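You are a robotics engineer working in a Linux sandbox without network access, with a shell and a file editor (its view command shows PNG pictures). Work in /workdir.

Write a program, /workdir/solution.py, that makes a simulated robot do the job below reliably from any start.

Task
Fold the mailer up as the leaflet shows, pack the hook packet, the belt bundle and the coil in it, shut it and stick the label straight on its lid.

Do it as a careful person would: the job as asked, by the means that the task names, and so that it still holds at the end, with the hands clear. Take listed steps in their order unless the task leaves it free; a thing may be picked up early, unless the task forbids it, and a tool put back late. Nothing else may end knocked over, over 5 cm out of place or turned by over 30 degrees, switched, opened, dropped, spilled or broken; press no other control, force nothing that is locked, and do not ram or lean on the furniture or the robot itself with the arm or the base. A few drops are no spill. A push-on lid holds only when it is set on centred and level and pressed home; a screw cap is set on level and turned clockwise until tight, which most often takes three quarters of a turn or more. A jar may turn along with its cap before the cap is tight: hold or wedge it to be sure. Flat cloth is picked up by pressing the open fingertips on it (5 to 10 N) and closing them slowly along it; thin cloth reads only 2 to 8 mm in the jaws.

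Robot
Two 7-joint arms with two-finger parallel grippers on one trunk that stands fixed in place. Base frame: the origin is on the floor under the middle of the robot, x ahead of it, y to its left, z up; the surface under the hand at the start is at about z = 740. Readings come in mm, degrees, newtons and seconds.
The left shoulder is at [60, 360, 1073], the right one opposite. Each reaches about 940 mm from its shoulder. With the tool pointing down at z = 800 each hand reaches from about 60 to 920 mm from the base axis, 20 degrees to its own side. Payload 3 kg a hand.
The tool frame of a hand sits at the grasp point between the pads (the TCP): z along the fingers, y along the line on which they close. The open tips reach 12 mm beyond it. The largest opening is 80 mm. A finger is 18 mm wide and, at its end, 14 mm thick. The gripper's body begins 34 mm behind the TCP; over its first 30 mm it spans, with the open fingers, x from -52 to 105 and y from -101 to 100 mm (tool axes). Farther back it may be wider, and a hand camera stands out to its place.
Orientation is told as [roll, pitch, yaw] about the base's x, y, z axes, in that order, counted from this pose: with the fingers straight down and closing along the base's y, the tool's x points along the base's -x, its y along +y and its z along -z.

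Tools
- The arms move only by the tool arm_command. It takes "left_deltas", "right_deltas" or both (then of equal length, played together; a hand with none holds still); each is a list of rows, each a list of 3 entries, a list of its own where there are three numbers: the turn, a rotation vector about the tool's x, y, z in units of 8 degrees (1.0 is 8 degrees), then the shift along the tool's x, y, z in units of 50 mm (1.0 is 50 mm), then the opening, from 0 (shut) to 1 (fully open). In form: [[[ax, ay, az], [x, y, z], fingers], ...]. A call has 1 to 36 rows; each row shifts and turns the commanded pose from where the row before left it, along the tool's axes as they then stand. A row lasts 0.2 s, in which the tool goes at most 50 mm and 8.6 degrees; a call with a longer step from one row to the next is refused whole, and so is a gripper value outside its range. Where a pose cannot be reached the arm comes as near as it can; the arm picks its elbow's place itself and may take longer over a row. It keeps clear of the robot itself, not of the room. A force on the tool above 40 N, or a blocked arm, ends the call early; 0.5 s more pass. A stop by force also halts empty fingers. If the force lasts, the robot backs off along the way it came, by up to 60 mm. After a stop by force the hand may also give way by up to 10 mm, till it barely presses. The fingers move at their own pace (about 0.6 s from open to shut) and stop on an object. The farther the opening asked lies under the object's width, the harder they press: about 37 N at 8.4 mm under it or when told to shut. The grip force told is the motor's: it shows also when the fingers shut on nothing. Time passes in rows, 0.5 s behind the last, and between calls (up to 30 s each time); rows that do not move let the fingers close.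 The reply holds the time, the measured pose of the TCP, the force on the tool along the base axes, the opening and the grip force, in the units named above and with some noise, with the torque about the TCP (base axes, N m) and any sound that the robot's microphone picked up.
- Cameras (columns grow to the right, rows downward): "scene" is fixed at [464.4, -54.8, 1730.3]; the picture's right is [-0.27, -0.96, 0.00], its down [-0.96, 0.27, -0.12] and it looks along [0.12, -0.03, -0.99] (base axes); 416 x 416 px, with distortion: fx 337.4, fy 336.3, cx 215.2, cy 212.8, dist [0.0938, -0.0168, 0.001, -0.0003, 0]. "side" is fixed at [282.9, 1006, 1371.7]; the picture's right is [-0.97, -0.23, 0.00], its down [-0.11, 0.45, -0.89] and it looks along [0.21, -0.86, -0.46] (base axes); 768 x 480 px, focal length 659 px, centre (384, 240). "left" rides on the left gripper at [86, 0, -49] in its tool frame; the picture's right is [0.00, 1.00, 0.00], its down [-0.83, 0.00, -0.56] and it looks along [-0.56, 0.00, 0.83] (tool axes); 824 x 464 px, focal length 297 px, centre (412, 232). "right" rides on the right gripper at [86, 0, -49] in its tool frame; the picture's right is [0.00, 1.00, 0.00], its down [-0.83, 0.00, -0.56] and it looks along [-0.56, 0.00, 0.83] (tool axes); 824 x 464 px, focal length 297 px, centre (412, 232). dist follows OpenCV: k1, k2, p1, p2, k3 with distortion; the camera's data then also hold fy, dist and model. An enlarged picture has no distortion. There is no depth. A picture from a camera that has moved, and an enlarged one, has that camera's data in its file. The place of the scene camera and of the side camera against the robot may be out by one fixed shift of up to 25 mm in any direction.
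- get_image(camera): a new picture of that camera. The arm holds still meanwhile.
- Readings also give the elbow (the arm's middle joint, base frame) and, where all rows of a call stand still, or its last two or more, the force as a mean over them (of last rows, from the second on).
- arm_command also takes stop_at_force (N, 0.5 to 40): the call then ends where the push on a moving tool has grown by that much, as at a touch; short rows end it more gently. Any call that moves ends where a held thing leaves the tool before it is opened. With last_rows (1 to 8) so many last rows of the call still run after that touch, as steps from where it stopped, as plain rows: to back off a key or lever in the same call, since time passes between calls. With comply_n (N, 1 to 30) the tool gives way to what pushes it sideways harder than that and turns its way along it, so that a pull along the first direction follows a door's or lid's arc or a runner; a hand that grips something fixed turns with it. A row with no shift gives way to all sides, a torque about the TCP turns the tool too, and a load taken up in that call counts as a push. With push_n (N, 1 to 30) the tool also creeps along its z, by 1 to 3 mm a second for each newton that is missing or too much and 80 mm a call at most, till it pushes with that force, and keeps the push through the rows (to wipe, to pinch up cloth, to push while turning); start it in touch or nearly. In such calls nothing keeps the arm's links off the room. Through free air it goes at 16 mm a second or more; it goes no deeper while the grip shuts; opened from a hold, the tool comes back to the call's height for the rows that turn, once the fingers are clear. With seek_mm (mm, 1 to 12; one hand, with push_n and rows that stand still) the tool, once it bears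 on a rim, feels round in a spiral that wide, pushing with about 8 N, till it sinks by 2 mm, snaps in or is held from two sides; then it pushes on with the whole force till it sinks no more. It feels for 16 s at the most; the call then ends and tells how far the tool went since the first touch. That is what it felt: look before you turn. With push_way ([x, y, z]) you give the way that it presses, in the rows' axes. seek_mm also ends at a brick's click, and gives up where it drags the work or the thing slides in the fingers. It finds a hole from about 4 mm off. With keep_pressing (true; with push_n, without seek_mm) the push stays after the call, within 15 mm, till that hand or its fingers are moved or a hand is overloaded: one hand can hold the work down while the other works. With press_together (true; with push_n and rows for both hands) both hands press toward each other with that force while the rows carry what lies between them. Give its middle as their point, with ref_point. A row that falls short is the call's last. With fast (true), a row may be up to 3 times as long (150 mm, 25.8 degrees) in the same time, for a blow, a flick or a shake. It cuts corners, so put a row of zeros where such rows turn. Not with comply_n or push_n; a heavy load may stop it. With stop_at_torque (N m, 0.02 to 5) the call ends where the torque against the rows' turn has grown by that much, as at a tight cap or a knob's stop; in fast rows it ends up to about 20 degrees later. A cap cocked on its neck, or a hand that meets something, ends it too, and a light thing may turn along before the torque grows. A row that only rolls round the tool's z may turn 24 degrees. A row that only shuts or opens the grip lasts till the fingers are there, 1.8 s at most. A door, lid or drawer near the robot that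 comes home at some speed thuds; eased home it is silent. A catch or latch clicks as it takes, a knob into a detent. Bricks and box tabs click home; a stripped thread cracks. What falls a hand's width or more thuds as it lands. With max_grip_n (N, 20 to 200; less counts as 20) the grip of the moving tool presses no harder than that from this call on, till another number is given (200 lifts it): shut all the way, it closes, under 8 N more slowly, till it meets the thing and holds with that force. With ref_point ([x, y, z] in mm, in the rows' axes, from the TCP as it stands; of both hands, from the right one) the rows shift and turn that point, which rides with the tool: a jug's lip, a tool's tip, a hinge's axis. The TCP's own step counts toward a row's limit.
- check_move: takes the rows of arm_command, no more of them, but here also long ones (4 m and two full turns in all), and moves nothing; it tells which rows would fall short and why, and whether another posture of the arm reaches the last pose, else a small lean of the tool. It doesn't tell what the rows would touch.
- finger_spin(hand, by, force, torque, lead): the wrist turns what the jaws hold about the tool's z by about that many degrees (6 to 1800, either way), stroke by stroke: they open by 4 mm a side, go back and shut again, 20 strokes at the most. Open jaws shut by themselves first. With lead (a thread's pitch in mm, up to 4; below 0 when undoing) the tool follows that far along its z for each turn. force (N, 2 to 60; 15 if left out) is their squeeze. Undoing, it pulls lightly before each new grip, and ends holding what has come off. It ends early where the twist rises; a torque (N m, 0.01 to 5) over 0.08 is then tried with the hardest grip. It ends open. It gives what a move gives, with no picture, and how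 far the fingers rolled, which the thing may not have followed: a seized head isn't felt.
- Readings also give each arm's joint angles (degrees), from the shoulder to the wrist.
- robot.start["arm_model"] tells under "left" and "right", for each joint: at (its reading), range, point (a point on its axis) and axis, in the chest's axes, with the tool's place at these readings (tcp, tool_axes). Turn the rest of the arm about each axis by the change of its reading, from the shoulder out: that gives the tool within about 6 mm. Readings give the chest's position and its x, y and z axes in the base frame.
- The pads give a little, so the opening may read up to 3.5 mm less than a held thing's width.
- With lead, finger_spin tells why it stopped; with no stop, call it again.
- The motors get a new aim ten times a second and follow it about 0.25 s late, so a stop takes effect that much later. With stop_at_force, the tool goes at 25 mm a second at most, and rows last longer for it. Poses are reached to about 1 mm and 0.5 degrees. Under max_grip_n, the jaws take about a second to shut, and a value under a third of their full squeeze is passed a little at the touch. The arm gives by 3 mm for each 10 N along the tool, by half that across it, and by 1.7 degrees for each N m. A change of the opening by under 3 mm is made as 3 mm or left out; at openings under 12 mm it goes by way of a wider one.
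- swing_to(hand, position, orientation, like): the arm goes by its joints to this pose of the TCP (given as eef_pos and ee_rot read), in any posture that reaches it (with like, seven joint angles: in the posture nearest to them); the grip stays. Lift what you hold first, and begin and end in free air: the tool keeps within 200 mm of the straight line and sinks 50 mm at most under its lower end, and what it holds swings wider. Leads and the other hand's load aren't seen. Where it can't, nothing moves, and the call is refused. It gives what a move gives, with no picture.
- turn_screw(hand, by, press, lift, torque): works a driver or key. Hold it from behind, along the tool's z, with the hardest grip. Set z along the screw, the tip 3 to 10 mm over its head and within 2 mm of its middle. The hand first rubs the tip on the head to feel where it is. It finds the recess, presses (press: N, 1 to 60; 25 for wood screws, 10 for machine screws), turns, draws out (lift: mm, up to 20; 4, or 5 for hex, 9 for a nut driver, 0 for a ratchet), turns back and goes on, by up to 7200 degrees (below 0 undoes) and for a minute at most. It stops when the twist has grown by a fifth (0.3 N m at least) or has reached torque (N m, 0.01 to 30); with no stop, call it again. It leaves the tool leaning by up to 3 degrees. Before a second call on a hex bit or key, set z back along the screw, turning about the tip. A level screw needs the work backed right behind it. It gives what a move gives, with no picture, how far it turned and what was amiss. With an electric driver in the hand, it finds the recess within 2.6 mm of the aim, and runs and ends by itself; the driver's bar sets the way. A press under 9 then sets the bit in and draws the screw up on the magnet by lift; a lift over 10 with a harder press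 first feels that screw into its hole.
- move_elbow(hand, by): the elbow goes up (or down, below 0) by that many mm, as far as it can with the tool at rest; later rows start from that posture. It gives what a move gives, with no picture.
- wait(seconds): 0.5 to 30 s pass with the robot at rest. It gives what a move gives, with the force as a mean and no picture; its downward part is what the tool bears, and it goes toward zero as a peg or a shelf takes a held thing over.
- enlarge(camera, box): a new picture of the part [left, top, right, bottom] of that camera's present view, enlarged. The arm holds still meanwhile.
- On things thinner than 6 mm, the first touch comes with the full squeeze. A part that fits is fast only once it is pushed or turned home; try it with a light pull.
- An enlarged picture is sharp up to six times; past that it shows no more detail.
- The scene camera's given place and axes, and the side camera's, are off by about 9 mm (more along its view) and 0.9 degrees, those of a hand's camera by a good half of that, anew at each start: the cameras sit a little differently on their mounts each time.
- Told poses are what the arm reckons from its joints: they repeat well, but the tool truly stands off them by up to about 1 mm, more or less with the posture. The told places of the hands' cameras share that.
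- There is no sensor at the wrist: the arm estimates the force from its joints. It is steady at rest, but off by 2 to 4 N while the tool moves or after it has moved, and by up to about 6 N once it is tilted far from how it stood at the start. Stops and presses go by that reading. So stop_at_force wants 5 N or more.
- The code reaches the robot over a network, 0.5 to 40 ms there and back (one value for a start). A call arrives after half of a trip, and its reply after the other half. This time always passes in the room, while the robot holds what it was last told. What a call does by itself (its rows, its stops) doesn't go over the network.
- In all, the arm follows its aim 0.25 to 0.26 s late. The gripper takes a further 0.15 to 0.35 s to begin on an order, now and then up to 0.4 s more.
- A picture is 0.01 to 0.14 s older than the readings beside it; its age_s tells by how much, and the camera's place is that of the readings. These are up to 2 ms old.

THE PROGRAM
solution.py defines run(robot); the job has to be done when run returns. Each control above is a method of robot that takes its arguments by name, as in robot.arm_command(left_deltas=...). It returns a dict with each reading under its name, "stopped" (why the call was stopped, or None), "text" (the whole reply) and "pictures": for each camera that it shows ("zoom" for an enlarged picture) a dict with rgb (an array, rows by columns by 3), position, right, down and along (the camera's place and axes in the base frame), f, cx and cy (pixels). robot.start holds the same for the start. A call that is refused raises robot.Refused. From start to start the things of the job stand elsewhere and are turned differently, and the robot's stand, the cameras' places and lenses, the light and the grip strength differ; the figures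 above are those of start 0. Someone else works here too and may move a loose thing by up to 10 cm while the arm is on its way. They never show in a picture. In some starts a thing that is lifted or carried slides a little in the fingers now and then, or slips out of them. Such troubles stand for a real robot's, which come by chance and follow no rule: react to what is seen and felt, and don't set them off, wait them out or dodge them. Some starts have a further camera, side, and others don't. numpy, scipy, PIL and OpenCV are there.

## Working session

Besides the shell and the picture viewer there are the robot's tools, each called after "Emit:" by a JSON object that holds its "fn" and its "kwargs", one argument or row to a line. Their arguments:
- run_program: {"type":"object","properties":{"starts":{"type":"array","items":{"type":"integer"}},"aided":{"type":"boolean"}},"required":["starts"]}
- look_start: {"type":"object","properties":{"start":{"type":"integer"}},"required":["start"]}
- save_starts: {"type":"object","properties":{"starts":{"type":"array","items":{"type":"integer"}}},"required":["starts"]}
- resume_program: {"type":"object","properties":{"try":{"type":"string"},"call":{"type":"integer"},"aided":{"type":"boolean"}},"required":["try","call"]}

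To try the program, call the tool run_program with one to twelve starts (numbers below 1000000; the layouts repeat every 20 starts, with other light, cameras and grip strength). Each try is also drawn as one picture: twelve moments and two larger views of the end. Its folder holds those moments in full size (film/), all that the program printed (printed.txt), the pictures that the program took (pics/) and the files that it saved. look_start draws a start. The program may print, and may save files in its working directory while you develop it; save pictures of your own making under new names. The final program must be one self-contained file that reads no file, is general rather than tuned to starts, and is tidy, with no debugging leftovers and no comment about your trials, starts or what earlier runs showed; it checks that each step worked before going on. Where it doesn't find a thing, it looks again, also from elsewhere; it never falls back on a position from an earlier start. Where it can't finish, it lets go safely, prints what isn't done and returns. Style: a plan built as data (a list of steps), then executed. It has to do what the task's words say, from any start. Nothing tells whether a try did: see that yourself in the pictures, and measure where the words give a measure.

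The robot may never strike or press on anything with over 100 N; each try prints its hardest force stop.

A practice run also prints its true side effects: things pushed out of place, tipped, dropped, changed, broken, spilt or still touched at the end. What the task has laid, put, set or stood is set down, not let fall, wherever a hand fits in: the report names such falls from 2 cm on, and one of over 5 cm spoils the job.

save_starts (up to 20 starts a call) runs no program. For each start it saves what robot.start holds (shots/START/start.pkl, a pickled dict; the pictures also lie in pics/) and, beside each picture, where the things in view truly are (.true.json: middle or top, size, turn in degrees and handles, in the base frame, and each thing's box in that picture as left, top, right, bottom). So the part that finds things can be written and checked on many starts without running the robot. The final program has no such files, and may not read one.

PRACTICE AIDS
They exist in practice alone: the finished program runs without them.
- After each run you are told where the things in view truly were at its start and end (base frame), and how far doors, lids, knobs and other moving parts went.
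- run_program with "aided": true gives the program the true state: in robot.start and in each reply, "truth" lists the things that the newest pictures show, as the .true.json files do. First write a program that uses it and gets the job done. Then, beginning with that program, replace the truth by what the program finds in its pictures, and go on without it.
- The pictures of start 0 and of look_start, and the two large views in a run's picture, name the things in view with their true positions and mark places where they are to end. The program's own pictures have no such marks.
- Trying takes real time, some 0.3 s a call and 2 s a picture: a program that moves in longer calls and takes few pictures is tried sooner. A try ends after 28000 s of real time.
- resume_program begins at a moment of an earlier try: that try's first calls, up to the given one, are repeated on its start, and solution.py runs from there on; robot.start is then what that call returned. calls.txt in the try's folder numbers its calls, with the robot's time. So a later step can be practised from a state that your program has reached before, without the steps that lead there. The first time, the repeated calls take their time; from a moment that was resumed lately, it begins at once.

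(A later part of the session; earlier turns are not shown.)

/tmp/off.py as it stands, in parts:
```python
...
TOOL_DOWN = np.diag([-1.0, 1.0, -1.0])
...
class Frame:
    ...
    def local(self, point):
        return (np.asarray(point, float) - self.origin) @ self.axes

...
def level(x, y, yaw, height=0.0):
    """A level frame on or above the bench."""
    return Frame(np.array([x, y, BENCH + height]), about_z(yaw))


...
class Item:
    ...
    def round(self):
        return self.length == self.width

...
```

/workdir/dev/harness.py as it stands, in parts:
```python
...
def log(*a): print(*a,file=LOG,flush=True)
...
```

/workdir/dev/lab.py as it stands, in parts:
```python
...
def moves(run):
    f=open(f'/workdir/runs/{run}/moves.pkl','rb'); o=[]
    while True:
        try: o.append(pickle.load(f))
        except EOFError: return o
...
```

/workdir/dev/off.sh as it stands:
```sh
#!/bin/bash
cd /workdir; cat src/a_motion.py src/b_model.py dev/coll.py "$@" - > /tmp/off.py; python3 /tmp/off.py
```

```bash
cd /workdir; cat src/a_motion.py | sed -n 95,343p
```

```text
    axes: np.ndarray = None
    gap: float = None
    rows: int = 1

    def back(self, distance):
        """This waypoint drawn back along the fingers."""
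        return replace(self, point=self.point - distance * self.axes[:, 2])


@dataclass
class Frame:
    """A place with axes of its own."""
    origin: np.ndarray
    axes: np.ndarray

    @property
    def yaw(self):
        return heading(self.axes[:, 0])

    def point(self, local):
        return np.asarray(local, float) @ self.axes.T + self.origin

    def local(self, point):
        return (np.asarray(point, float) - self.origin) @ self.axes

    def moved(self, *shift):
        return Frame(self.point(shift), self.axes)

    def turned(self, rotation, pivot):
        """This frame after a rotation about a point, both told in its own axes."""
        return Frame(self.point(np.subtract(pivot, rotation @ pivot)), self.axes @ rotation)

    def way(self, local, axes, gap=None, at=(0, 0, TIP), rows=1):
        """The waypoint that brings the tool's point `at` to a place in this frame."""
        axes = self.axes @ axes
        return Way(self.point(local) - axes @ np.asarray(at, float), axes, gap, rows)

    def carrying(self, way, goal, rows=1):
        """Where a waypoint that rides with this frame comes when the frame moves to a goal."""
        return goal.way(self.local(way.point), self.axes.T @ way.axes, at=(0, 0, 0), rows=rows)


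def level(x, y, yaw, height=0.0):
    """A level frame on or above the bench."""
    return Frame(np.array([x, y, BENCH + height]), about_z(yaw))


def cramp(side, way):
    """By how many mm the wrist would come nearer to its shoulder than the bent elbow likes."""
    x, y, z = (SHOULDERS[side] - way.point) @ way.axes
    return max(0.0, 228 - np.hypot(np.hypot(x, y) - 88, z + 207))


def uncramped(side, way):
    """The waypoint with the hand's top leaning away from the shoulder as far as the arm needs."""
    if way.point is None or way.axes is None:
        return way
    outward = ray(heading(way.point - SHOULDERS[side]) + 90)
    ways = (replace(way, axes=turn([*(lean * outward), 0]) @ way.axes) for lean in range(40))
    return next((leaning for leaning in ways if not cramp(side, leaning)), way)


def lookout(frame, target, camera, tilt, distance):
    """The waypoint from which the hand's camera, tilted off the vertical toward a heading, looks at a target."""
    return frame.way(target, tool(camera, 34 - tilt, camera + 180), OPEN, at=CAMERA + distance * CAMERA_AXIS)


def finger_way(frame, finger, local, axes, gap, up=0.0, rows=1):
    """Places the inner face of the finger on the side -1 or 1 of the frame's second axis, `up` above its tip."""
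    return frame.way(local, axes, gap, at=(0, finger * np.sign(axes[1, 1]) * gap / 2, TIP - up), rows=rows)


# ---------------------------------------------------------------- arms

def eased(length, top, gentle):
    """Shares of a stretch for its rows: short steps at both ends, none over `top`."""
    count = 1
    while True:
        rank = np.minimum(np.arange(count) + 1.4, np.arange(count)[::-1] + 1.0)
        steps = np.minimum(top, gentle * rank ** 1.2)
        if steps.sum() >= length:
            return np.cumsum(steps) / steps.sum()
        count += 1


class Arms:
    """Moves the hands through waypoints given in the base frame."""

    def __init__(self, robot):
        self.robot = robot
        self.last = dict(robot.start)
        self.aim = {side: self.pose(side) for side in HANDS}
        self.gap = {side: min(OPEN, self.width(side)) for side in HANDS}
        self.clicks = 0

    def note(self, reply):
        self.last.update(reply)
        self.clicks += sum(line.count("click") for line in reply["text"].splitlines() if line.startswith("heard"))
        return reply

    def read(self, side, name):
        return np.array(self.last[f"{HANDS[side]}_{name}"], float)

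    def pose(self, side):
        axes = Rotation.from_euler("xyz", self.read(side, "ee_rot"), degrees=True).as_matrix()
        return self.read(side, "eef_pos"), axes @ TOOL_DOWN

    def tip(self, side):
        point, axes = self.pose(side)
        return point + TIP * axes[:, 2]

    def width(self, side):
        return float(self.read(side, "width"))

    def give(self, side):
        """How far the hand is pushed off its aim."""
        return self.pose(side)[0] - self.aim[side][0]

    def miss(self, side):
        """How far the hand stands from its aim, in mm; a degree counts as a millimetre."""
        (point, axes), (aim, aim_axes) = self.pose(side), self.aim[side]
        return max(norm(point - aim), norm(turn_of(axes.T @ aim_axes)))

    def poses(self, paths):
        """The (TCP, axes, opening) of each row for each hand; the hands reach their n-th waypoints together."""
        now = {side: (*self.aim[side], self.gap[side]) for side in paths}
        rows = {side: [] for side in paths}
        for index in range(max(map(len, paths.values()))):
            legs, length, least = {}, 0.0, 1
            for side, path in paths.items():
                way = path[index] if index < len(path) else Way()
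                point, axes, gap = now[side]
                now[side] = tuple(old if new is None else new
                                  for old, new in zip(now[side], (way.point, way.axes, way.gap)))
                parts = split_tool(axes, side)
                change = split_tool(now[side][1], side) - parts
                legs[side] = (point, now[side][0] - point, parts, change)
                length = max(length, norm(legs[side][1]), 5.6 * np.hypot(norm(change[:2]), change[2]))
                least = max(least, way.rows)
            shares = eased(length, 40.0, 12.0)
            if len(shares) < least:
                shares = np.arange(1, least + 1) / least
            for side, (point, shift, parts, change) in legs.items():
                rows[side] += [(point + k * shift, join_tool(parts + k * change), now[side][2]) for k in shares]
        return rows

    def play(self, rows, **options):
        """Sends rows of poses in one call; gives the reason if it was stopped."""
        for side, poses in rows.items():
            options[f"{HANDS[side]}_deltas"] = deltas = []
            for point, axes, gap in poses:
                before, before_axes = self.aim[side]
                deltas.append([(turn_of(before_axes.T @ axes) / 8).tolist(),
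                               (before_axes.T @ (point - before) / 50).tolist(), float(np.clip(gap / OPEN, 0, 1))])
                self.aim[side], self.gap[side] = (point, axes), gap
        stopped = self.note(self.robot.arm_command(**options))["stopped"]
        if stopped:
            self.aim = {side: self.pose(side) for side in HANDS}
        return stopped

    def lost_touch(self, stopped):
        """Whether a stop only tells that something has left fingers that stand apart."""
        return SNAP in stopped and any(f"{name} hand" in stopped and self.gap[side] > 20 for side, name in HANDS.items())

    def send(self, paths, despite=(), **options):
        """Plays the paths, going on a few times after stops of the given kinds; gives the reason if it ends early."""
        rows, resumed = self.poses(paths), 0
        while count := max(map(len, rows.values())):
            resting = {side: [(*self.aim[side], self.gap[side])] * count for side in HANDS}
            stopped = self.play({side: poses[:36] for side, poses in rows.items()}, **options)
            if not stopped:
                rows = {side: poses[36:] for side, poses in rows.items()}
            elif resumed < (10 if self.lost_touch(stopped) else 3 * any(kind in stopped for kind in despite)):
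                rows, done, resumed = {**resting, **rows}, int(re.search(r"row (\d+)", stopped)[1]), resumed + 1
                rejoin = self.poses({side: [Way(*poses[done - 1], rows=4)] for side, poses in rows.items()})
                rows = {side: rejoin[side] + poses[done:] for side, poses in rows.items()}
            else:
                return stopped
        return None

    def work(self, paths, despite=(JOLT,)):
        """A move that touches things on its way; card that snaps over may jolt the hand."""
        stopped = self.send(paths, despite)
        if stopped:
            raise Failed(stopped)

    def travel(self, paths):
        """A move that ends in free air, where the hands have to arrive."""
        self.work({side: [uncramped(side, way) for way in path] for side, path in paths.items()}, despite=())
        goals = {side: Way(*self.aim[side]) for side in paths}
        for attempt in range(3):
            late = [side for side in paths if self.miss(side) > 1.8]
            if not late:
                return
            if attempt:
                self.aim.update({side: self.pose(side) for side in late})
            self.work({side: [goals[side], Way()] for side in late}, despite=())
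        if any(self.miss(side) > 4 for side in paths):
            raise Failed("a hand did not get where it was sent")

    def swing(self, side, posture):
        """Goes to the hand's aim by the joints, in the posture nearest to the given one."""
        point, axes = self.aim[side]
        angles = Rotation.from_matrix(axes @ TOOL_DOWN).as_euler("xyz", degrees=True)
        with suppress(self.robot.Refused):
            self.note(self.robot.swing_to(hand=HANDS[side], position=point.tolist(),
                                          orientation=angles.tolist(), like=list(posture)))

    def visit(self, ways):
        """Goes to waypoints high over the bench; an arm that has wound itself up swings there anew."""
        ways = {side: uncramped(side, way) for side, way in ways.items()}
        self.send({side: [way, Way()] for side, way in ways.items()})
        for side, way in ways.items():
            if norm(self.pose(side)[0] - way.point) > 15:
                self.aim[side] = (way.point, way.axes)
                self.swing(side, ELBOW_UP)
                self.aim[side] = self.pose(side)

    def bear_down(self, side, give=5.5):
        """Lowers a hand until its arm gives by so many mm, at about 3 N each; returns the pose in which it rests."""
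        for _ in range(4):
            missing = give - self.give(side)[2]
            if missing < 1:
                break
            self.work({side: [Way(self.aim[side][0] - missing * UP, rows=4)]})
        return Way(self.aim[side][0] + give * UP, self.aim[side][1])

    def take(self, side, way):
        """Comes in along the fingers and shuts them on card."""
        self.travel({side: [way.back(80), way]})
        self.work({side: [Way(gap=20, rows=3), Way(gap=0, rows=5)]})
        self.check_grip(side)

    def check_grip(self, side):
        if self.width(side) < 1.2:
            raise Failed("there is no card in the fingers")

    def leave(self, side, gap=30, distance=70):
        """Opens the fingers and draws them back."""
        self.work({side: [Way(gap=gap, rows=4)]})
        self.travel({side: [Way(*self.aim[side]).back(distance)]})

    def wait(self, seconds):
        self.note(self.robot.wait(seconds=seconds))

    def picture(self, camera, box=None):
        if box is None:
            return self.note(self.robot.get_image(camera=camera))["pictures"][camera]
        return self.note(self.robot.enlarge(camera=camera, box=[int(v) for v in box]))["pictures"]["zoom"]
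```

```bash
cd /workdir; for d in runs/08[0-9]_* runs/091_*; do [ -f $d/log.txt ] || continue; n=$(basename $d); a=$(grep -c "lift_front" $d/log.txt); [ $a = 0 ] && continue; echo "$n lines=$a stops=$(grep lift_front $d/log.txt | grep -c stopped) | $(grep lift_front $d/log.txt | sed -n '3,5p' | sed -E 's/J\[[^]]*\] ?//g; s/^ *[0-9]+ [0-9.]+ lift_front:([0-9]+)[^ ]* /\1 /; s/>[-0-9]+,[-0-9]+,[0-9]+ y-?[0-9]+//; s/w[0-9.]+ //g' | cut -c1-45 | tr '\n' '|')"; done
```

```text
080_start21 lines=7 stops=0 | 1208 R[-2,0,0] m2  t10 ba=3 li=4 fl=2|1210 L[-2,-1,1] R[-2,2,-2]  t10 |1211 R[-1,2,0]  t9 |
080_start22 lines=7 stops=0 | 1208 R[-2,1,-1] m2  t11 ba=3 li=4 fl=2|1210 L[0,0,-1] R[0,0,1]  t11 |1211 R[0,0,0]  t9 |
080_start23 lines=7 stops=0 | 1208 L[6,0,0] R[-2,-2,2]  t11 ba=4 li=5 fl=2|1210 L[0,1,-2] R[1,-2,4]  t11 |1211 R[-1,-2,4]  t10 |
080_start24 lines=21 stops=0 | 1208 R[-2,1,-1]  t0 |1210 L[-3,0,2] R[0,1,0]  t0 |1211 R[-2,1,0]  t0 |
080_start31 lines=7 stops=0 | 1208 R[-2,0,-1]  t10 ba=3 li=4 fl=3|1210 L[0,0,1] R[-1,0,-1]  t10 |1211 R[-1,0,0]  t9 |
080_start32 lines=7 stops=0 | 1208 R[-1,1,0]  t10 ba=3 li=4 fl=2|1210 L[-3,0,3] R[0,0,0]  t10 |1211 R[0,1,0]  t10 |
080_start34 lines=7 stops=0 | 1208 R[0,-3,0]  t11 ba=4 li=4 fl=2|1210 L[1,1,0] R[-1,2,-2]  t11 |1211 R[-1,-1,0]  t9 |
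080_start36 lines=7 stops=0 | 1208 R[-2,-1,-1]  t11 ba=4 li=4 fl=2|1210 L[3,2,-1] R[-1,-1,-2]  t11 |1211 R[-1,2,-1]  t10 |
082_start24 lines=8 stops=0 | 1211 L[8,3,0] m3  t0 |1214 R[-3,-1,-1]  t11 ba=4 li=5 fl=2|1216 L[1,0,1] R[-2,1,1]  t10 |
083_start23 lines=8 stops=0 | 1211 L[7,2,-2] m4  t0 |1214 R[-3,-3,2] m2  t11 ba=4 li=4|1216 L[2,-2,0] R[1,-2,3]  t11 |
083_start25 lines=8 stops=0 | 1211 L[6,4,0] m3  t0 |1214 R[-2,-3,0]  t10 ba=3 li=4|1216 L[1,2,0] R[2,-1,-1]  t11 |
083_start26 lines=8 stops=0 | 1211 L[8,3,0] m3  t0 |1214 R[-5,-3,-1]  t11 ba=4 li=5|1216 L[2,0,0] R[-2,-3,-3]  t11 fl=2|
083_start30 lines=19 stops=3 | 1211 L[6,1,0] m3 R[-7,0,0] m2  t0 |1214 R[-4,1,0]  t11 ba=4 li=4|1216 L[0,1,0] R[-2,3,-2]  t11 fl=2|
083_start37 lines=8 stops=0 | 1211 L[5,2,-1] m2  t0 |1214 R[-1,-2,0]  t10 ba=3 li=4 fl=2|1216 L[0,1,0] R[0,-1,2]  t11 |
083_start38 lines=8 stops=0 | 1211 L[6,2,-2] m3 R[-7,0,0] m3  t0 |1214 R[-2,-1,0]  t11 ba=4 li=4 fl=2|1216 L[0,0,-1] R[-1,2,0]  t10 |
083_start39 lines=8 stops=0 | 1211 L[6,2,-1] m3  t0 |1214 R[-2,-2,-2]  t10 ba=2 li=3 fl=2|1216 L[0,0,-1] R[0,-2,-1]  t10 |
083_start40 lines=8 stops=0 | 1211 L[9,2,-1] m3  t0 |1214 R[-3,-2,2]  t11 ba=4 li=4|1216 L[1,0,1] R[0,-1,-1]  t11 fl=2|
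083_start44 lines=8 stops=0 | 1211 L[7,2,2] m3  t0 |1214 R[-5,-4,0]  t12 ba=4 li=5|1216 L[1,0,2] R[-4,-1,2]  t11 |
083_start47 lines=8 stops=0 | 1211 L[8,3,1] m3 R[-8,-3,2] m2  t0 |1214 R[-5,-4,0]  t11 ba=4 li=4 fl=2|1216 L[1,0,2] R[0,0,0]  t11 |
083_start48 lines=8 stops=0 | 1211 L[5,1,0] m3  t0 |1214 R[-3,0,0] m2  t10 ba=3 li=4 fl=2|1216 L[-1,0,0] R[-2,1,2]  t10 |
083_start53 lines=31 stops=9 | 1211 L[6,1,-2] m3 R[-6,-2,0] m2  t0 |1214 R[-4,-2,-2]  t11 ba=3 li=4|1216 L[0,-1,0] R[-1,0,-3]  t10 fl=2|
084_start23 lines=8 stops=0 | 1218 L[10,3,0] m3 R[-7,-4,2] m3  t0 |1221 R[-5,-3,2] m2  t11 ba=4 li=5|1223 L[-1,0,-2] R[-1,0,3]  t11 |
084_start25 lines=8 stops=0 | 1218 L[5,3,-1] m3  t0 |1221 R[-2,-2,1]  t11 ba=4 li=4|1223 L[1,1,-1] R[1,-1,-2]  t11 fl=2|
084_start29 lines=8 stops=0 | 1218 L[9,2,-1] m3 R[-9,-1,-1] m3  t0 |1221 L[6,0,0] R[-4,-1,-2]  t12 ba=5 li=5|1223 L[0,-1,1] R[1,3,0]  t11 fl=2|
084_start35 lines=9 stops=1 | 1218 L[6,2,-2] m2 R[-6,-4,0] m3  t0 |1221 R[-3,-3,2]  t12 ba=5 li=5|1223 L[-1,0,0] m2 R[-4,-3,3] m2  t10 li=3 sto|
084_start39 lines=8 stops=0 | 1218 L[6,2,0] m3  t0 |1221 R[-3,-3,-2]  t10 ba=3 li=3|1223 L[-1,-1,-1] R[0,0,-4]  t10 |
084_start40 lines=8 stops=0 | 1218 L[8,3,0] m3 R[-8,-4,2] m3  t0 |1221 R[-3,-1,3]  t11 ba=4 li=4|1223 L[2,0,0] R[0,-3,2]  t11 fl=2|
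084_start44 lines=8 stops=0 | 1218 L[6,1,0] m2 R[-6,-5,2] m3  t0 |1221 R[-4,-3,1]  t11 ba=4 li=5 fl=2|1223 L[1,-1,2] R[1,-1,1]  t11 |
084_start47 lines=8 stops=0 | 1218 L[6,2,1] m3  t0 |1221 R[-5,-2,-1]  t11 ba=4 li=4|1223 L[3,0,0] R[0,-1,1]  t11 |
084_start48 lines=8 stops=0 | 1218 L[6,0,-1] m2 R[-7,-1,0] m2  t0 |1221 R[-4,1,0]  t11 ba=4 li=4 fl=2|1223 L[-1,-1,1] R[-1,1,2]  t11 |
084_start50 lines=8 stops=0 | 1218 L[8,2,-1] m3 R[-8,-2,2] m3  t0 |1221 R[-4,-1,2] m2  t11 ba=4 li=5 fl=2|1223 L[-2,-2,-1] R[-2,1,1]  t10 |
084_start53 lines=8 stops=0 | 1218 L[6,2,-1] m3  t0 |1221 R[-2,-1,-3]  t11 ba=4 li=4 fl=2|1223 L[-1,0,1] R[-1,-1,-2]  t10 |
084_start57 lines=8 stops=0 | 1218 L[8,3,0] m4 R[-7,-2,0] m3  t0 |1221 L[6,2,0] R[-6,1,0] m2  t12 ba=5 li=5|1223 L[0,0,2] R[0,3,-2]  t10 li=3|
086_start60 lines=8 stops=0 | 1225 L[6,2,-2] m3 R[-7,-3,0] m2  t0 |1228 R[-4,-1,0]  t11 ba=4 li=5|1230 L[0,-2,1] R[0,-1,-1]  t11 fl=2|
086_start61 lines=16 stops=0 | 1225 L[6,3,0] m3 R[-7,-4,2] m3  t0 |1228 R[0,0,0]  t11 ba=3 li=4 fl=2|1230 L[-1,0,1] m2 R[-2,0,1]  t10 |
086_start62 lines=8 stops=0 | 1225 L[6,4,2] m3 R[-8,-3,-1] m3  t0 |1228 R[-6,-1,-1]  t11 ba=4 li=4|1230 L[-3,0,-1] R[-3,2,0]  t11 fl=2|
086_start64 lines=8 stops=0 | 1225 L[7,1,0] m4  t0 |1228 R[-3,-1,0]  t10 ba=3 li=4|1230 L[0,-1,1] R[1,0,0]  t10 fl=2|
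086_start66 lines=8 stops=0 | 1225 L[6,2,0] m4 R[-7,-2,1] m2  t0 |1228 R[-4,-1,-1]  t11 ba=4 li=4|1230 L[0,0,0] R[0,0,-1]  t11 fl=2|
086_start67 lines=38 stops=0 | 1225 L[-1,0,1]  t0 |1225 L[3,0,3]  t0 |1225 L[3,1,2] m2  t0 |
086_start71 lines=8 stops=0 | 1225 L[5,2,2] m3  t0 |1228 R[-5,1,-3]  t11 ba=4 li=4|1230 L[-1,-1,2] R[-2,2,-3]  t11 fl=2|
086_start72 lines=8 stops=0 | 1225 L[6,1,1] m3  t0 |1228 R[-3,0,-1]  t11 ba=3 li=4 fl=2|1230 L[2,1,1] R[-1,1,0]  t11 |
086_start74 lines=8 stops=0 | 1225 L[9,2,-1] m3 R[-7,-3,1] m2  t0 |1228 L[6,-1,-2] R[-3,-2,-2]  t11 ba=4 li=5 fl|1230 L[1,-2,1] R[-2,0,0]  t11 |
086_start76 lines=8 stops=0 | 1225 L[4,0,1] m3  t0 |1228 R[-4,-2,0]  t11 ba=4 li=4|1230 L[-2,-2,0] R[0,1,0]  t11 |
086_start78 lines=8 stops=0 | 1225 L[5,3,0] m3  t0 |1228 R[-3,-1,-1]  t10 ba=3 li=4|1230 L[-1,1,1] R[0,1,-2]  t11 fl=2|
086_start79 lines=8 stops=0 | 1225 L[6,2,0] m3  t0 |1228 R[0,-1,0]  t11 ba=4 li=4 fl=2|1230 L[-3,0,1] R[-1,2,0]  t10 |
091_start81 lines=8 stops=0 | 1300 L[6,2,0] m3  t0 |1307 R[-2,1,-2]  t11 ba=4 li=4 fl=2|1309 L[-1,0,0] R[-2,2,-2]  t11 |
091_start83 lines=11 stops=3 | 1300 L[5,1,1] m3  t0 |1307 R[-2,-2,-3]  t11 ba=4 li=4 fl=2|1309 L[-1,-1,1] m25 R[-2,-1,-3] m18  t11  sto|
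091_start85 lines=28 stops=8 | 1300 L[6,1,1] m4 R[-6,-3,2] m2  t0 |1307 R[-3,-1,2] m2  t11 ba=4 li=5 fl=2|1309 L[1,-1,2] m45 R[0,-1,3] m31  t11  stoppe|
091_start86 lines=8 stops=0 | 1300 L[7,3,-1] m3  t0 |1307 R[-3,-2,1]  t11 ba=4 li=5 fl=2|1309 L[0,1,0] R[-1,-1,2]  t11 |
091_start88 lines=10 stops=2 | 1300 L[5,3,-1] m3  t0 |1307 R[-1,-1,-3]  t11 ba=4 li=4 fl=2|1309 L[0,1,-1] m60 R[0,-4,-1] m54  t10  stopp|
091_start89 lines=10 stops=2 | 1300 L[8,2,1] m3  t0 |1307 R[-3,-2,0]  t11 ba=4 li=5 fl=2|1309 L[-1,-1,2] m10 R[2,-2,1] m8  t10 li=3 st|
091_start90 lines=22 stops=4 | 1300 L[4,2,1] m4  t0 |1307 R[-2,-2,-1]  t11 ba=4 li=4|1309 L[-1,-2,0] m50 R[2,0,-1] m46  t11 fl=2 s|
091_start93 lines=10 stops=2 | 1300 L[6,1,0] m3  t0 |1307 R[-1,-2,-1]  t11 ba=4 li=5 fl=2|1309 L[-1,0,1] m72 R[2,-2,-1] m66  t11 fr=2 s|
091_start95 lines=10 stops=2 | 1300 L[6,2,-1] m3 R[-7,-2,0] m3  t0 |1307 R[-3,-2,-1]  t12 ba=5 li=5|1309 L[0,-1,-2] m36 R[2,0,-1] m32  t10 li=3 f|
091_start97 lines=10 stops=2 | 1300 L[6,2,1] m4  t0 |1307 R[-4,-1,-3] m2  t11 ba=4 li=5 fl=2|1309 L[-1,1,2] m52 R[-1,-1,-1] m46  t10  stop|
091_start98 lines=8 stops=0 | 1300 L[7,2,1] m3 R[-8,-2,1] m2  t0 |1307 R[-3,-2,0]  t11 ba=3 li=4 fl=3|1309 L[2,0,0] R[-2,-1,2]  t11 |
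```

```bash
cd /workdir; dev/L 086_start67 3 60 170 | sed -E 's/J\[[^]]*\] ?//g' | grep -v "^   J"; dev/L 084_start35 3 14 170 | sed -E 's/J\[[^]]*\] ?//g' | grep -v "^   J"
```

```text
== 3 fold the front wall up
 78 198.7  L[-1,-1,-1] w80.0 >481,1,742 y-89 t0 
 79 200.9  R[0,0,3] w79.7 >481,1,742 y-89 t0 
 80 205.5 lift_front:1222/fold_front L[-1,1,0] w0.0 R[-1,2,2] w79.7 >481,1,742 y-89 t0 
 81 206.7 lift_front:1223/fold_front R[-2,1,1] w79.7 >482,1,742 y-89 t0 
 82 211.2 lift_front:1225/fold_front L[-1,0,1] w0.0 >482,0,742 y-89 t0 
 83 215.8 lift_front:1225/fold_front L[3,0,3] w0.0 >481,0,742 y-89 t0 
 84 220.3 lift_front:1225/fold_front L[3,1,2] w0.0 m2 >482,-1,742 y-89 t0 
 85 222.3 lift_front:1228/fold_front R[0,0,-1] w79.7 >481,-3,742 y-89 t0 
 86 225.7 lift_front:1230/fold_front L[0,2,4] w0.0 R[0,2,-2] w79.7 >483,-5,742 y-89 t0 
 87 227.4 lift_front:1231/fold_front R[-2,-1,2] w79.7 >483,-5,742 y-89 t0 
 88 233.0 lift_front:1232/fold_front R[2,1,-2] w0.0 >483,-5,742 y-89 t0 
 89 236.7 lift_front:1233/fold_front L[1,0,0] w0.0 >484,-4,742 y-89 t0 
!! Trouble at 'fold the front wall up': there is no card in the fingers
 90 238.4 let_go:947 R[-1,0,-3] w30.1 >484,-4,742 y-89 t0 
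 91 242.8 let_go:949 R[-1,0,-1] w30.1 >484,-4,742 y-89 t0 
 92 244.3 views:896/look L[1,0,0] w80.0 m63 R[0,-1,2] w80.0 m164 >484,-4,742 y-89 t0  right hand : row 4 (row 4: joint 1, 7 at its end; sho
 93 245.7 views:896/look L[-1,1,0] w80.0 >484,-4,742 y-89 t0 
 94 250.0 views:896/look R[1,1,-1] w80.0 >484,-4,742 y-89 t0 
LOOK True [0.84] 1.1s at [484.1, -3.0, -89.0] off [0.1, 1.0, -0.0] tilt 0 |  | true 
 97 252.1  L[-1,0,0] w80.0 >484,-4,742 y-89 t0 
 98 252.8  R[1,1,-1] w80.0 >484,-4,742 y-89 t0 
 99 256.8 slide_blank:1062/fold_front L[0,0,0] w0.0 R[-1,1,1] w0.0 >484,-4,742 y-89 t0 
102 260.1 slide_blank:1066/fold_front L[2,0,0] w0.0 R[-3,-1,3] w0.0 >484,-4,742 y-89 t0 
103 262.0 slide_blank:1070/fold_front L[1,0,-1] w0.0 R[1,0,2] w0.0 >481,-1,742 y-89 t0 
104 263.8 slide_blank:1072/fold_front L[0,-1,-1] w0.0 R[1,1,0] w0.0 >481,-1,742 y-89 t0 
105 266.1 views:896/look L[0,-1,-1] w80.0 R[0,-1,1] w80.0 >481,-1,742 y-89 t0 
LOOK True [0.88] 1.3s at [480.2, 0.0, -89.0] off [-0.8, 1.0, -0.0] tilt 0 |  | true 
108 268.2  L[0,-1,-1] w80.0 >481,-1,742 y-89 t0 
109 269.0  R[0,-1,1] w80.0 >481,-1,742 y-89 t0 
110 273.6 lift_front:1222/fold_front L[1,0,2] w0.0 R[1,1,1] w80.0 >481,-1,742 y-89 t0 
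111 274.7 lift_front:1223/fold_front R[0,1,2] w80.0 >481,-1,741 y-89 t0 
112 279.3 lift_front:1225/fold_front L[5,2,0] w0.0 m4 >479,-1,742 y-89 t0 
113 281.2 lift_front:1228/fold_front R[-2,0,-2] w80.0 >482,0,742 y-89 t0 
114 284.6 lift_front:1230/fold_front L[-1,-1,0] w0.0 R[0,1,-2] w80.0 >483,0,742 y-89 t0 
115 286.4 lift_front:1231/fold_front R[-2,1,-1] w80.0 >483,0,742 y-89 t0 
116 291.9 lift_front:1232/fold_front R[1,-1,-1] w0.0 >483,0,742 y-89 t0 
117 295.7 lift_front:1233/fold_front L[0,0,-1] w0.0 >483,0,742 y-89 t0 
!! Trouble at 'fold the front wall up': there is no card in the fingers
118 297.4 let_go:947 R[1,0,1] w30.1 >483,0,742 y-89 t0 
119 301.9 let_go:949 R[0,0,-3] w30.1 >483,0,742 y-89 t0 
120 303.4 views:896/look L[-1,0,-1] w80.0 m63 R[1,1,1] w80.0 m161 >483,0,742 y-89 t0  right hand : row 4 (row 4: joint 1, 7 at its end; sho
121 304.8 views:896/look L[-1,-1,-1] w80.0 >483,0,742 y-89 t0 
122 309.1 views:896/look R[-2,1,2] w80.0 >483,0,742 y-89 t0 
LOOK True [0.88] 0.6s at [482.6, 1.2, -89.0] off [-0.4, 1.2, -0.0] tilt 0 |  | true 
125 310.7  L[-1,-1,1] w80.0 >483,0,742 y-89 t0 
126 311.4  R[-3,-1,3] w80.0 >483,0,742 y-89 t0 
127 316.0 lift_front:1222/fold_front L[0,0,-1] w0.0 R[-1,2,2] w80.0 >483,0,742 y-89 t0 
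128 317.1 lift_front:1223/fold_front R[-1,0,1] w80.0 >483,0,742 y-89 t0 
129 321.7 lift_front:1225/fold_front L[1,1,0] w0.0 >483,0,742 y-89 t0 
130 326.2 lift_front:1225/fold_front L[3,2,2] w0.0 m2 >482,-1,742 y-89 t0 
131 330.8 lift_front:1225/fold_front L[4,-1,2] w0.0 m2 >482,-2,742 y-89 t0 
132 332.7 lift_front:1228/fold_front R[-1,0,2] w80.0 >482,-3,742 y-88 t0 
133 336.1 lift_front:1230/fold_front L[1,-1,-1] w0.0 m2 R[1,0,-1] w80.0 >483,-5,742 y-89 t0 
134 337.8 lift_front:1231/fold_front R[-2,0,0] w80.0 >484,-5,742 y-89 t0 
135 343.4 lift_front:1232/fold_front R[1,2,0] w0.0 >484,-5,742 y-89 t0 
136 347.1 lift_front:1233/fold_front L[0,-1,-1] w0.0 m2 >484,-5,742 y-89 t0 
== 3 fold the front wall up
 78 157.5  L[0,0,-1] w79.6 >336,60,742 y-89 t0 
 79 158.3  R[0,-1,1] w80.0 >336,60,742 y-89 t0 
 80 162.9 lift_front:1215/fold_front L[0,0,-1] w0.0 R[1,0,3] w80.0 >336,60,742 y-89 t0 
 81 164.0 lift_front:1216/fold_front R[-2,-1,0] w80.0 >338,60,742 y-89 t0 
 82 168.5 lift_front:1218/fold_front L[6,2,-2] w0.0 m2 R[-6,-4,0] w80.0 m3 >334,60,742 y-89 t0 
 83 170.4 lift_front:1221/fold_front R[-3,-3,2] w80.0 >334,60,765 y-89 t12 ba=5 li=5
 84 174.0 lift_front:1223/fold_front L[-1,0,0] w9.9 m2 R[-4,-3,3] w80.0 m2 >431,54,771 y-89 t10 li=3 stopped in row 14 (left hand): 40N
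 85 175.3 lift_front:1223/fold_front L[0,1,-1] w0.0 R[-3,-3,2] w80.0 >433,54,771 y-89 t10 
 86 177.0 lift_front:1224/fold_front R[-4,-1,2] w80.0 >435,48,770 y-88 t9 ba=2
 87 182.5 lift_front:1225/fold_front R[-1,-2,4] w3.5 >420,45,751 y-88 t8 fr=29 ba=8 li=1
 88 186.3 lift_front:1226/fold_front L[1,0,-1] w0.0 >418,45,750 y-89 t8 fr=32
 89 191.7 fold_front:1241 R[0,-1,2] w2.9 >440,43,743 y-90 t2 fr=126 ba=2
 90 201.2 wait:334/fold_front >440,43,743 y-90 t2 
```

```bash
cd /workdir; cat dev/lab.py | head -30; dev/off.sh dev/lab.py <<'E'
m=moves('086_start67'); print(type(m), len(m)); x=m[0] if isinstance(m,list) else next(iter(m.items())); print(str(x)[:700])
E
```

```text
import pickle,glob,sys
def moves(run):
    f=open(f'/workdir/runs/{run}/moves.pkl','rb'); o=[]
    while True:
        try: o.append(pickle.load(f))
        except EOFError: return o
def lab(run,n=14):
    print(run)
    ms=[m for m in moves(run) if 'label' in m['where'] or 'peel' in m['where']]
    L0=None
    for m in ms[:n]:
        r=m['reply']; P=np.array(r['right_eef_pos']); A=Rotation.from_euler('xyz',r['right_ee_rot'],degrees=True).as_matrix()@TOOL_DOWN
        t=m['truth'].get('label'); b=m['truth'].get('mailer')
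        if t:
            if L0 is None: L0=level(*t['centre'][:2],t['yaw'],75); continue
            if 'peel' in m['where']: F=L0
            elif b: F=level(*b['centre'][:2],b['yaw'],72)
            else: continue
            print('  %-14s c %s z %s tip %s F %s w%.1f'%(m['where'][:14],F.local(t['centre']).round(1),(np.array(t['foot_top_z'])-F.origin[2]).round(),F.local(P+12*A[:,2]).round(1),(np.array(r['right_contact_force'])@F.axes).round(),r['right_width']),'d %.1f'%norm(np.array(t['centre'])-P),t['tilt'],'' if F is L0 else b['centre'][:2])
<class 'list'> 385
{'n': 1, 'name': 'arm_command', 'where': 'views:896/survey', 'args': {'left_deltas': [[[-0.050257154120463624, 0.0009115597700068393, 0.3800546600793155], [0.014192028636696214, -0.006519741030422448, -0.0009146969704365146], 1.0], [[-0.09557120647785317, 0.00913977078729957, 0.7256733794187031], [0.026400557635662937, -0.01385612509976586, -0.0018354448161827343], 1.0], [[-0.10959684973913751, 0.022797160182540334, 0.8459878271630166], [0.028990411553959095, -0.019154209489190468, -0.0023373805258752227], 1.0], [[-0.10614581452909534, 0.035556237785444374, 0.8459878368427047], [0.026541065760397418, -0.02240027392782977, -0.0025672177950166962], 1.0], [[-0.10121494529748888, 0.0478196072680
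```

```bash
cd /workdir; dev/off.sh dev/lab.py <<'E'
def corner(r):
    P=np.array(r['left_eef_pos']); A=Rotation.from_euler('xyz',r['left_ee_rot'],degrees=True).as_matrix()@TOOL_DOWN
    cs=np.array([P+A@np.array([x,y,12]) for x in (-9,9) for y in (-14,14)])
    return cs
for run in ['086_start67','086_start78','086_start61','086_start60','084_start35','084_start47','083_start47','091_start81','091_start98','091_start86','091_start93','091_start97','091_start90']:
    print(run)
    k=0
    for m in moves(run):
        if 'lift_front' in m['where'] and 'left_deltas' in m['args']:
            r=m['reply']; b=m['truth']['mailer']; F=level(*b['centre'][:2],b['yaw'])
            c=F.local(corner(r))
            if c[:,2].min()<5 and k<5:
                k+=1; print('  ',m['n'],m['where'][:15],'z',c[:,2].round(1),'uv',c[c[:,2].argsort()[:2],:2].round(1).tolist(),'F',r['left_contact_force'],'ba',m['truth'].get('mailer back wall',{}).get('now'), (r['stopped'] or '')[:20])
E
```

```text
086_start67
   82 lift_front:1225 z [5.4 5.3 1.6 1.6] uv [[-119.9, 215.3], [-91.9, 215.1]] F [-0.7, -0.2, 0.7] ba 0.0 
   83 lift_front:1225 z [5.1 5.  1.3 1.2] uv [[-120.9, 216.8], [-92.9, 216.6]] F [3.4, 0.0, 2.8] ba 0.0 
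   84 lift_front:1225 z [5.  4.9 1.2 1.1] uv [[-122.1, 216.0], [-94.1, 215.9]] F [3.3, 1.3, 2.3] ba 0.0 
   86 lift_front:1230 z [4.8 4.7 1.  1. ] uv [[-122.0, 217.2], [-94.0, 216.8]] F [0.0, 1.9, 4.4] ba -0.0 
   112 lift_front:1225 z [5.8 5.9 2.  2.1] uv [[-94.6, 218.6], [-122.6, 218.6]] F [5.2, 2.2, -0.5] ba 0.0 
086_start78
   57 lift_front:1225 z [6.2 6.1 2.4 2.3] uv [[-118.0, 220.3], [-90.0, 220.1]] F [4.9, 3.4, 0.5] ba 0.0 
   59 lift_front:1230 z [4.6 4.5 1.  0.9] uv [[-117.0, 220.7], [-89.0, 220.3]] F [-0.7, 1.2, 1.1] ba 3.4 
086_start61
   56 lift_front:1225 z [5.3 5.4 1.5 1.6] uv [[-91.3, 220.1], [-119.3, 220.3]] F [6.1, 3.3, 0.5] ba 0.0 
   58 lift_front:1230 z [5.6 5.5 2.  1.9] uv [[-120.6, 221.0], [-92.6, 220.0]] F [-1.4, -0.1, 0.8] ba 2.8 
   83 lift_front:1225 z [5.5 5.5 1.7 1.6] uv [[-120.6, 220.2], [-92.6, 220.1]] F [6.6, 1.3, 0.6] ba 0.0 
   85 lift_front:1230 z [4.2 4.2 0.5 0.5] uv [[-119.1, 221.7], [-91.1, 220.8]] F [-2.0, 0.2, -0.1] ba 2.8 
086_start60
   56 lift_front:1225 z [4.9 4.8 1.1 1. ] uv [[-121.2, 219.7], [-93.2, 219.6]] F [5.7, 1.7, -2.2] ba -0.0 
   58 lift_front:1230 z [4.5 4.4 0.7 0.7] uv [[-118.6, 220.9], [-90.6, 220.2]] F [0.0, -1.8, 1.0] ba 3.5 
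084_start35
   82 lift_front:1218 z [4.9 4.9 1.  1. ] uv [[-119.6, 220.3], [-91.6, 220.3]] F [5.6, 1.9, -2.0] ba 0.0 
   84 lift_front:1223 z [4.8 4.9 1.1 1.1] uv [[-94.9, 221.0], [-122.9, 221.6]] F [-0.8, 0.1, -0.4] ba 3.1 stopped in row 14 (l
   85 lift_front:1223 z [4.9 4.9 1.2 1.2] uv [[-93.6, 220.6], [-121.6, 221.1]] F [0.2, 0.7, -1.0] ba 3.0 
084_start47
   72 lift_front:1218 z [5.8 5.8 1.9 2. ] uv [[-93.8, 218.9], [-121.8, 218.8]] F [6.1, 2.5, 0.9] ba 0.0 
   74 lift_front:1223 z [4.5 4.5 0.8 0.8] uv [[-92.8, 219.5], [-120.8, 220.0]] F [2.8, 0.1, 0.2] ba 3.3 
083_start47
   74 lift_front:1211 z [4.8 4.9 1.  1.1] uv [[-90.1, 219.7], [-118.1, 220.0]] F [7.6, 3.1, 0.9] ba 0.0 
   76 lift_front:1216 z [5.6 5.7 1.9 1.9] uv [[-92.2, 219.9], [-120.2, 220.5]] F [0.7, 0.1, 2.5] ba 3.5 
091_start81
   56 lift_front:1300 z [4.1 4.2 0.3 0.4] uv [[-94.5, 219.9], [-122.5, 219.8]] F [5.8, 1.6, 0.0] ba 0.0 
   58 lift_front:1309 z [ 3.7  3.5 -0.  -0.2] uv [[-119.7, 220.5], [-91.7, 220.0]] F [-0.6, -0.3, 0.2] ba 3.4 
091_start98
   57 lift_front:1300 z [4.3 4.4 0.5 0.6] uv [[-91.1, 220.0], [-119.1, 220.3]] F [6.7, 2.5, 0.9] ba -0.0 
   59 lift_front:1309 z [ 3.7  3.7 -0.   0. ] uv [[-93.2, 220.2], [-121.2, 220.5]] F [1.5, 0.5, 0.2] ba 3.3 
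091_start86
   74 lift_front:1300 z [4.7 4.7 0.8 0.8] uv [[-121.6, 218.8], [-93.6, 219.0]] F [6.8, 3.4, -1.4] ba -0.0 
   76 lift_front:1309 z [4.2 4.2 0.5 0.5] uv [[-118.6, 221.3], [-90.6, 220.8]] F [0.5, 0.9, 0.0] ba 3.2 
091_start93
   70 lift_front:1300 z [4.4 4.3 0.6 0.5] uv [[-120.6, 220.2], [-92.6, 220.3]] F [6.1, 0.7, 0.4] ba -0.0 
   72 lift_front:1309 z [3.9 3.9 0.2 0.2] uv [[-122.8, 221.2], [-94.8, 220.7]] F [-1.1, -0.5, 1.4] ba 3.7 stopped in row 8 (le
   73 lift_front:1309 z [4.  4.  0.3 0.3] uv [[-119.7, 222.4], [-91.8, 220.9]] F [-1.4, 0.2, 0.6] ba 2.9 stopped in row 10 (l
   74 lift_front:1309 z [4.2 4.2 0.5 0.5] uv [[-120.0, 223.6], [-92.0, 222.0]] F [-2.1, -1.4, -0.8] ba 2.8 
091_start97
   49 lift_front:1300 z [4.2 4.2 0.3 0.3] uv [[-120.9, 219.4], [-92.9, 219.2]] F [5.6, 2.1, 1.1] ba 0.0 
   51 lift_front:1309 z [4.1 4.  0.3 0.3] uv [[-125.3, 219.5], [-97.3, 218.7]] F [-1.4, 1.4, 1.6] ba 2.9 stopped in row 8 (le
   52 lift_front:1309 z [4.2 4.1 0.4 0.4] uv [[-126.1, 218.9], [-98.1, 218.0]] F [-2.1, 1.3, 2.1] ba 2.8 stopped in row 3 (le
   53 lift_front:1309 z [4.  4.  0.3 0.3] uv [[-126.1, 219.7], [-98.1, 218.8]] F [-1.9, 1.9, 1.2] ba 2.6 
091_start90
   73 lift_front:1300 z [5.  5.  1.2 1.2] uv [[-117.2, 220.7], [-89.2, 220.7]] F [4.5, 2.0, 0.6] ba 0.0 
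   75 lift_front:1309 z [ 3.5  3.5 -0.2 -0.2] uv [[-118.7, 221.3], [-90.7, 220.4]] F [-1.4, -2.4, 0.0] ba 3.6 stopped in row 10 (l
   76 lift_front:1309 z [4.5 4.6 0.9 1. ] uv [[-93.8, 219.5], [-121.7, 221.1]] F [-2.8, 1.1, -1.4] ba 2.7 stopped in row 8 (le
   77 lift_front:1309 z [ 3.5  3.5 -0.2 -0.2] uv [[-118.7, 223.5], [-90.8, 221.5]] F [-0.1, 0.1, 0.3] ba 2.5 stopped in row 4 (le
   78 lift_front:1309 z [ 3.5  3.5 -0.2 -0.2] uv [[-92.3, 221.3], [-120.3, 223.3]] F [-1.1, -0.4, -2.0] ba 2.4 
```

```bash
cd /workdir; cat src/f_plan.py; python3 - <<'E'
import re,glob
import numpy as np
sh=[]
for f in sorted(glob.glob('/workdir/runs/08[346]_*/log.txt')+glob.glob('/workdir/runs/091_*/log.txt')):
    step='';trouble=False;seen=0
    for l in open(f):
        if l.startswith('== '): step=l[3:28].strip()
        if l.startswith('!! Tr'): trouble=True
        if l.startswith('LOOK'):
            s=re.search(r'\[([^\]]*)\]',l)[1]; sh.append(float(s.split(',')[-1]))
            bad=[(n,a,b) for n,a,b in re.findall(r'(\S+) (-?\d+)/(-?\d+)',l) if abs(int(a)-int(b))>15 and not (n[:2] in('be','fe','Lb','Rb','Lf','Rf') and int(a)>58 and int(b)>58)]
            if bad and seen<4: seen+=1; print(f.split('/')[-2],step,'TROUBLE' if trouble else '',s,bad)
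            trouble=False
print(np.percentile(sh,[1,5,10,25,50,75]),len(sh))
E
```

```text
# ---------------------------------------------------------------- the plan

@dataclass
class Step:
    """Something to do, the check that it is done, the arms' postures for it, and how often to try.

    The job may still come off after a step that is not vital has failed."""
    name: str
    act: Callable
    done: Callable
    postures: dict
    tries: int = 3
    look: Callable = Job.look
    vital: bool = True


def folded_to(least, *creases):
    return lambda job: all(job.mailer.angle(crease) >= least for crease in creases)


def wall_stands(job, side):
    return side in job.locked and job.mailer.angle(("outer", side)) > 78


def packing(item):
    return [Step(f"pack the {item.name}", partial(pack, item=item), lambda job: item in job.packed,
                 {LEFT: ELBOW_OUT}, tries=5, look=look_inside),
            Step("keep the side walls free", draw_in, lambda job: not strays(job),
                 {LEFT: ELBOW_OUT, RIGHT: ELBOW_UP}, look=look_inside, vital=False)]


BOTH_UP = {LEFT: ELBOW_UP, RIGHT: ELBOW_UP}
PLAN = [
    Step("find everything", survey, lambda job: job.spot is not None, {}, tries=2),
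    Step("move the loose things aside", clear_the_way, way_is_clear, {LEFT: ELBOW_OUT}, tries=5),
    Step("slide the blank to the bench's edge", slide_blank, at_edge, BOTH_UP, tries=6),
    Step("fold the front wall up", fold_front, folded_to(65, "front"), BOTH_UP, tries=8),
    Step("fold the back wall up", fold_back, folded_to(80, "back"), {LEFT: ELBOW_UP, RIGHT: ELBOW_OUT}),
    *[Step(f"fold the {HANDS[side]} ears in", partial(fold_ears, side=side),
           folded_to(EAR_IN, ("front ear", side), ("back ear", side)), {side: ELBOW_IN, -side: ELBOW_OUT})
      for side in (LEFT, RIGHT)],
    *[Step(f"roll and lock the {HANDS[side]} wall", partial(fold_side, side=side),
           partial(wall_stands, side=side), {side: ELBOW_UP, -side: ELBOW_OUT}, tries=4)
      for side in (RIGHT, LEFT)],
    *[step for item in ITEMS for step in packing(item)],
    Step("fold the left wing in", partial(fold_wing, side=LEFT), folded_to(84, ("wing", LEFT)),
         {LEFT: ELBOW_UP, RIGHT: ELBOW_OUT}),
    Step("fold the right wing in", partial(fold_wing, side=RIGHT), folded_to(84, ("wing", RIGHT)),
         {LEFT: ELBOW_IN, RIGHT: ELBOW_UP}),
    Step("fold the tuck flap", fold_flap, folded_to(32, "flap"), {LEFT: ELBOW_IN, RIGHT: ELBOW_OUT}),
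    Step("shut the lid", shut_lid, lambda job: job.shut and job.mailer.angle("lid") > 78,
         {LEFT: ELBOW_IN, RIGHT: ELBOW_OUT}, tries=4),
    Step("stick the label on", stick_label, lambda job: job.labelled, {RIGHT: ELBOW_OUT},
         tries=4, look=look_at_label),
]


def carry_out(job, step):
    """Acts and looks until the step's check holds; raises Failed if it never does."""
    postures = step.postures
    for _ in range(step.tries):
        if step.done(job):
            return
        try:
            for side, posture in postures.items():
                job.arms.swing(side, posture)
            step.act(job)
        except (Failed, job.arms.robot.Refused) as reason:
            print(f"Trouble at '{step.name}': {reason}")
            job.let_go()
            if BLOCKED in str(reason):
                postures = BOTH_UP if postures is step.postures else step.postures
        if job.mailer:
            step.look(job)
    if step.vital and not step.done(job):
        raise Failed("the check does not hold")


def run(robot):
    job = Job(robot)
    for index, step in enumerate(PLAN):
        try:
            carry_out(job, step)
        except (Failed, robot.Refused) as reason:
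            job.let_go()
            print(f"Gave up ({reason}). Not done: {'; '.join(rest.name for rest in PLAN[index:])}.")
            return
    print("The mailer is folded, packed, shut and labelled.")
083_start23 15 shut the lid TROUBLE 0.3, 0.57 [('li', '90', '25')]
083_start23 15 shut the lid  0.13, 0.72 [('li', '87', '25')]
083_start47 15 shut the lid TROUBLE 0.76 [('li', '86', '23')]
086_start61 3 fold the front wall up TROUBLE 0.82 [('fr', '26', '0')]
086_start76 15 shut the lid  0.94 [('fl', '81', '97')]
091_start85 3 fold the front wall up TROUBLE 0.8 [('fr', '23', '0')]
091_start90 3 fold the front wall up TROUBLE 0.73 [('fr', '24', '0')]
091_start93 3 fold the front wall up TROUBLE 0.79 [('fr', '29', '0')]
091_start97 3 fold the front wall up TROUBLE 0.81 [('fr', '29', '0')]
[0.6435 0.74   0.78   0.83   0.89   0.95  ] 1036
```

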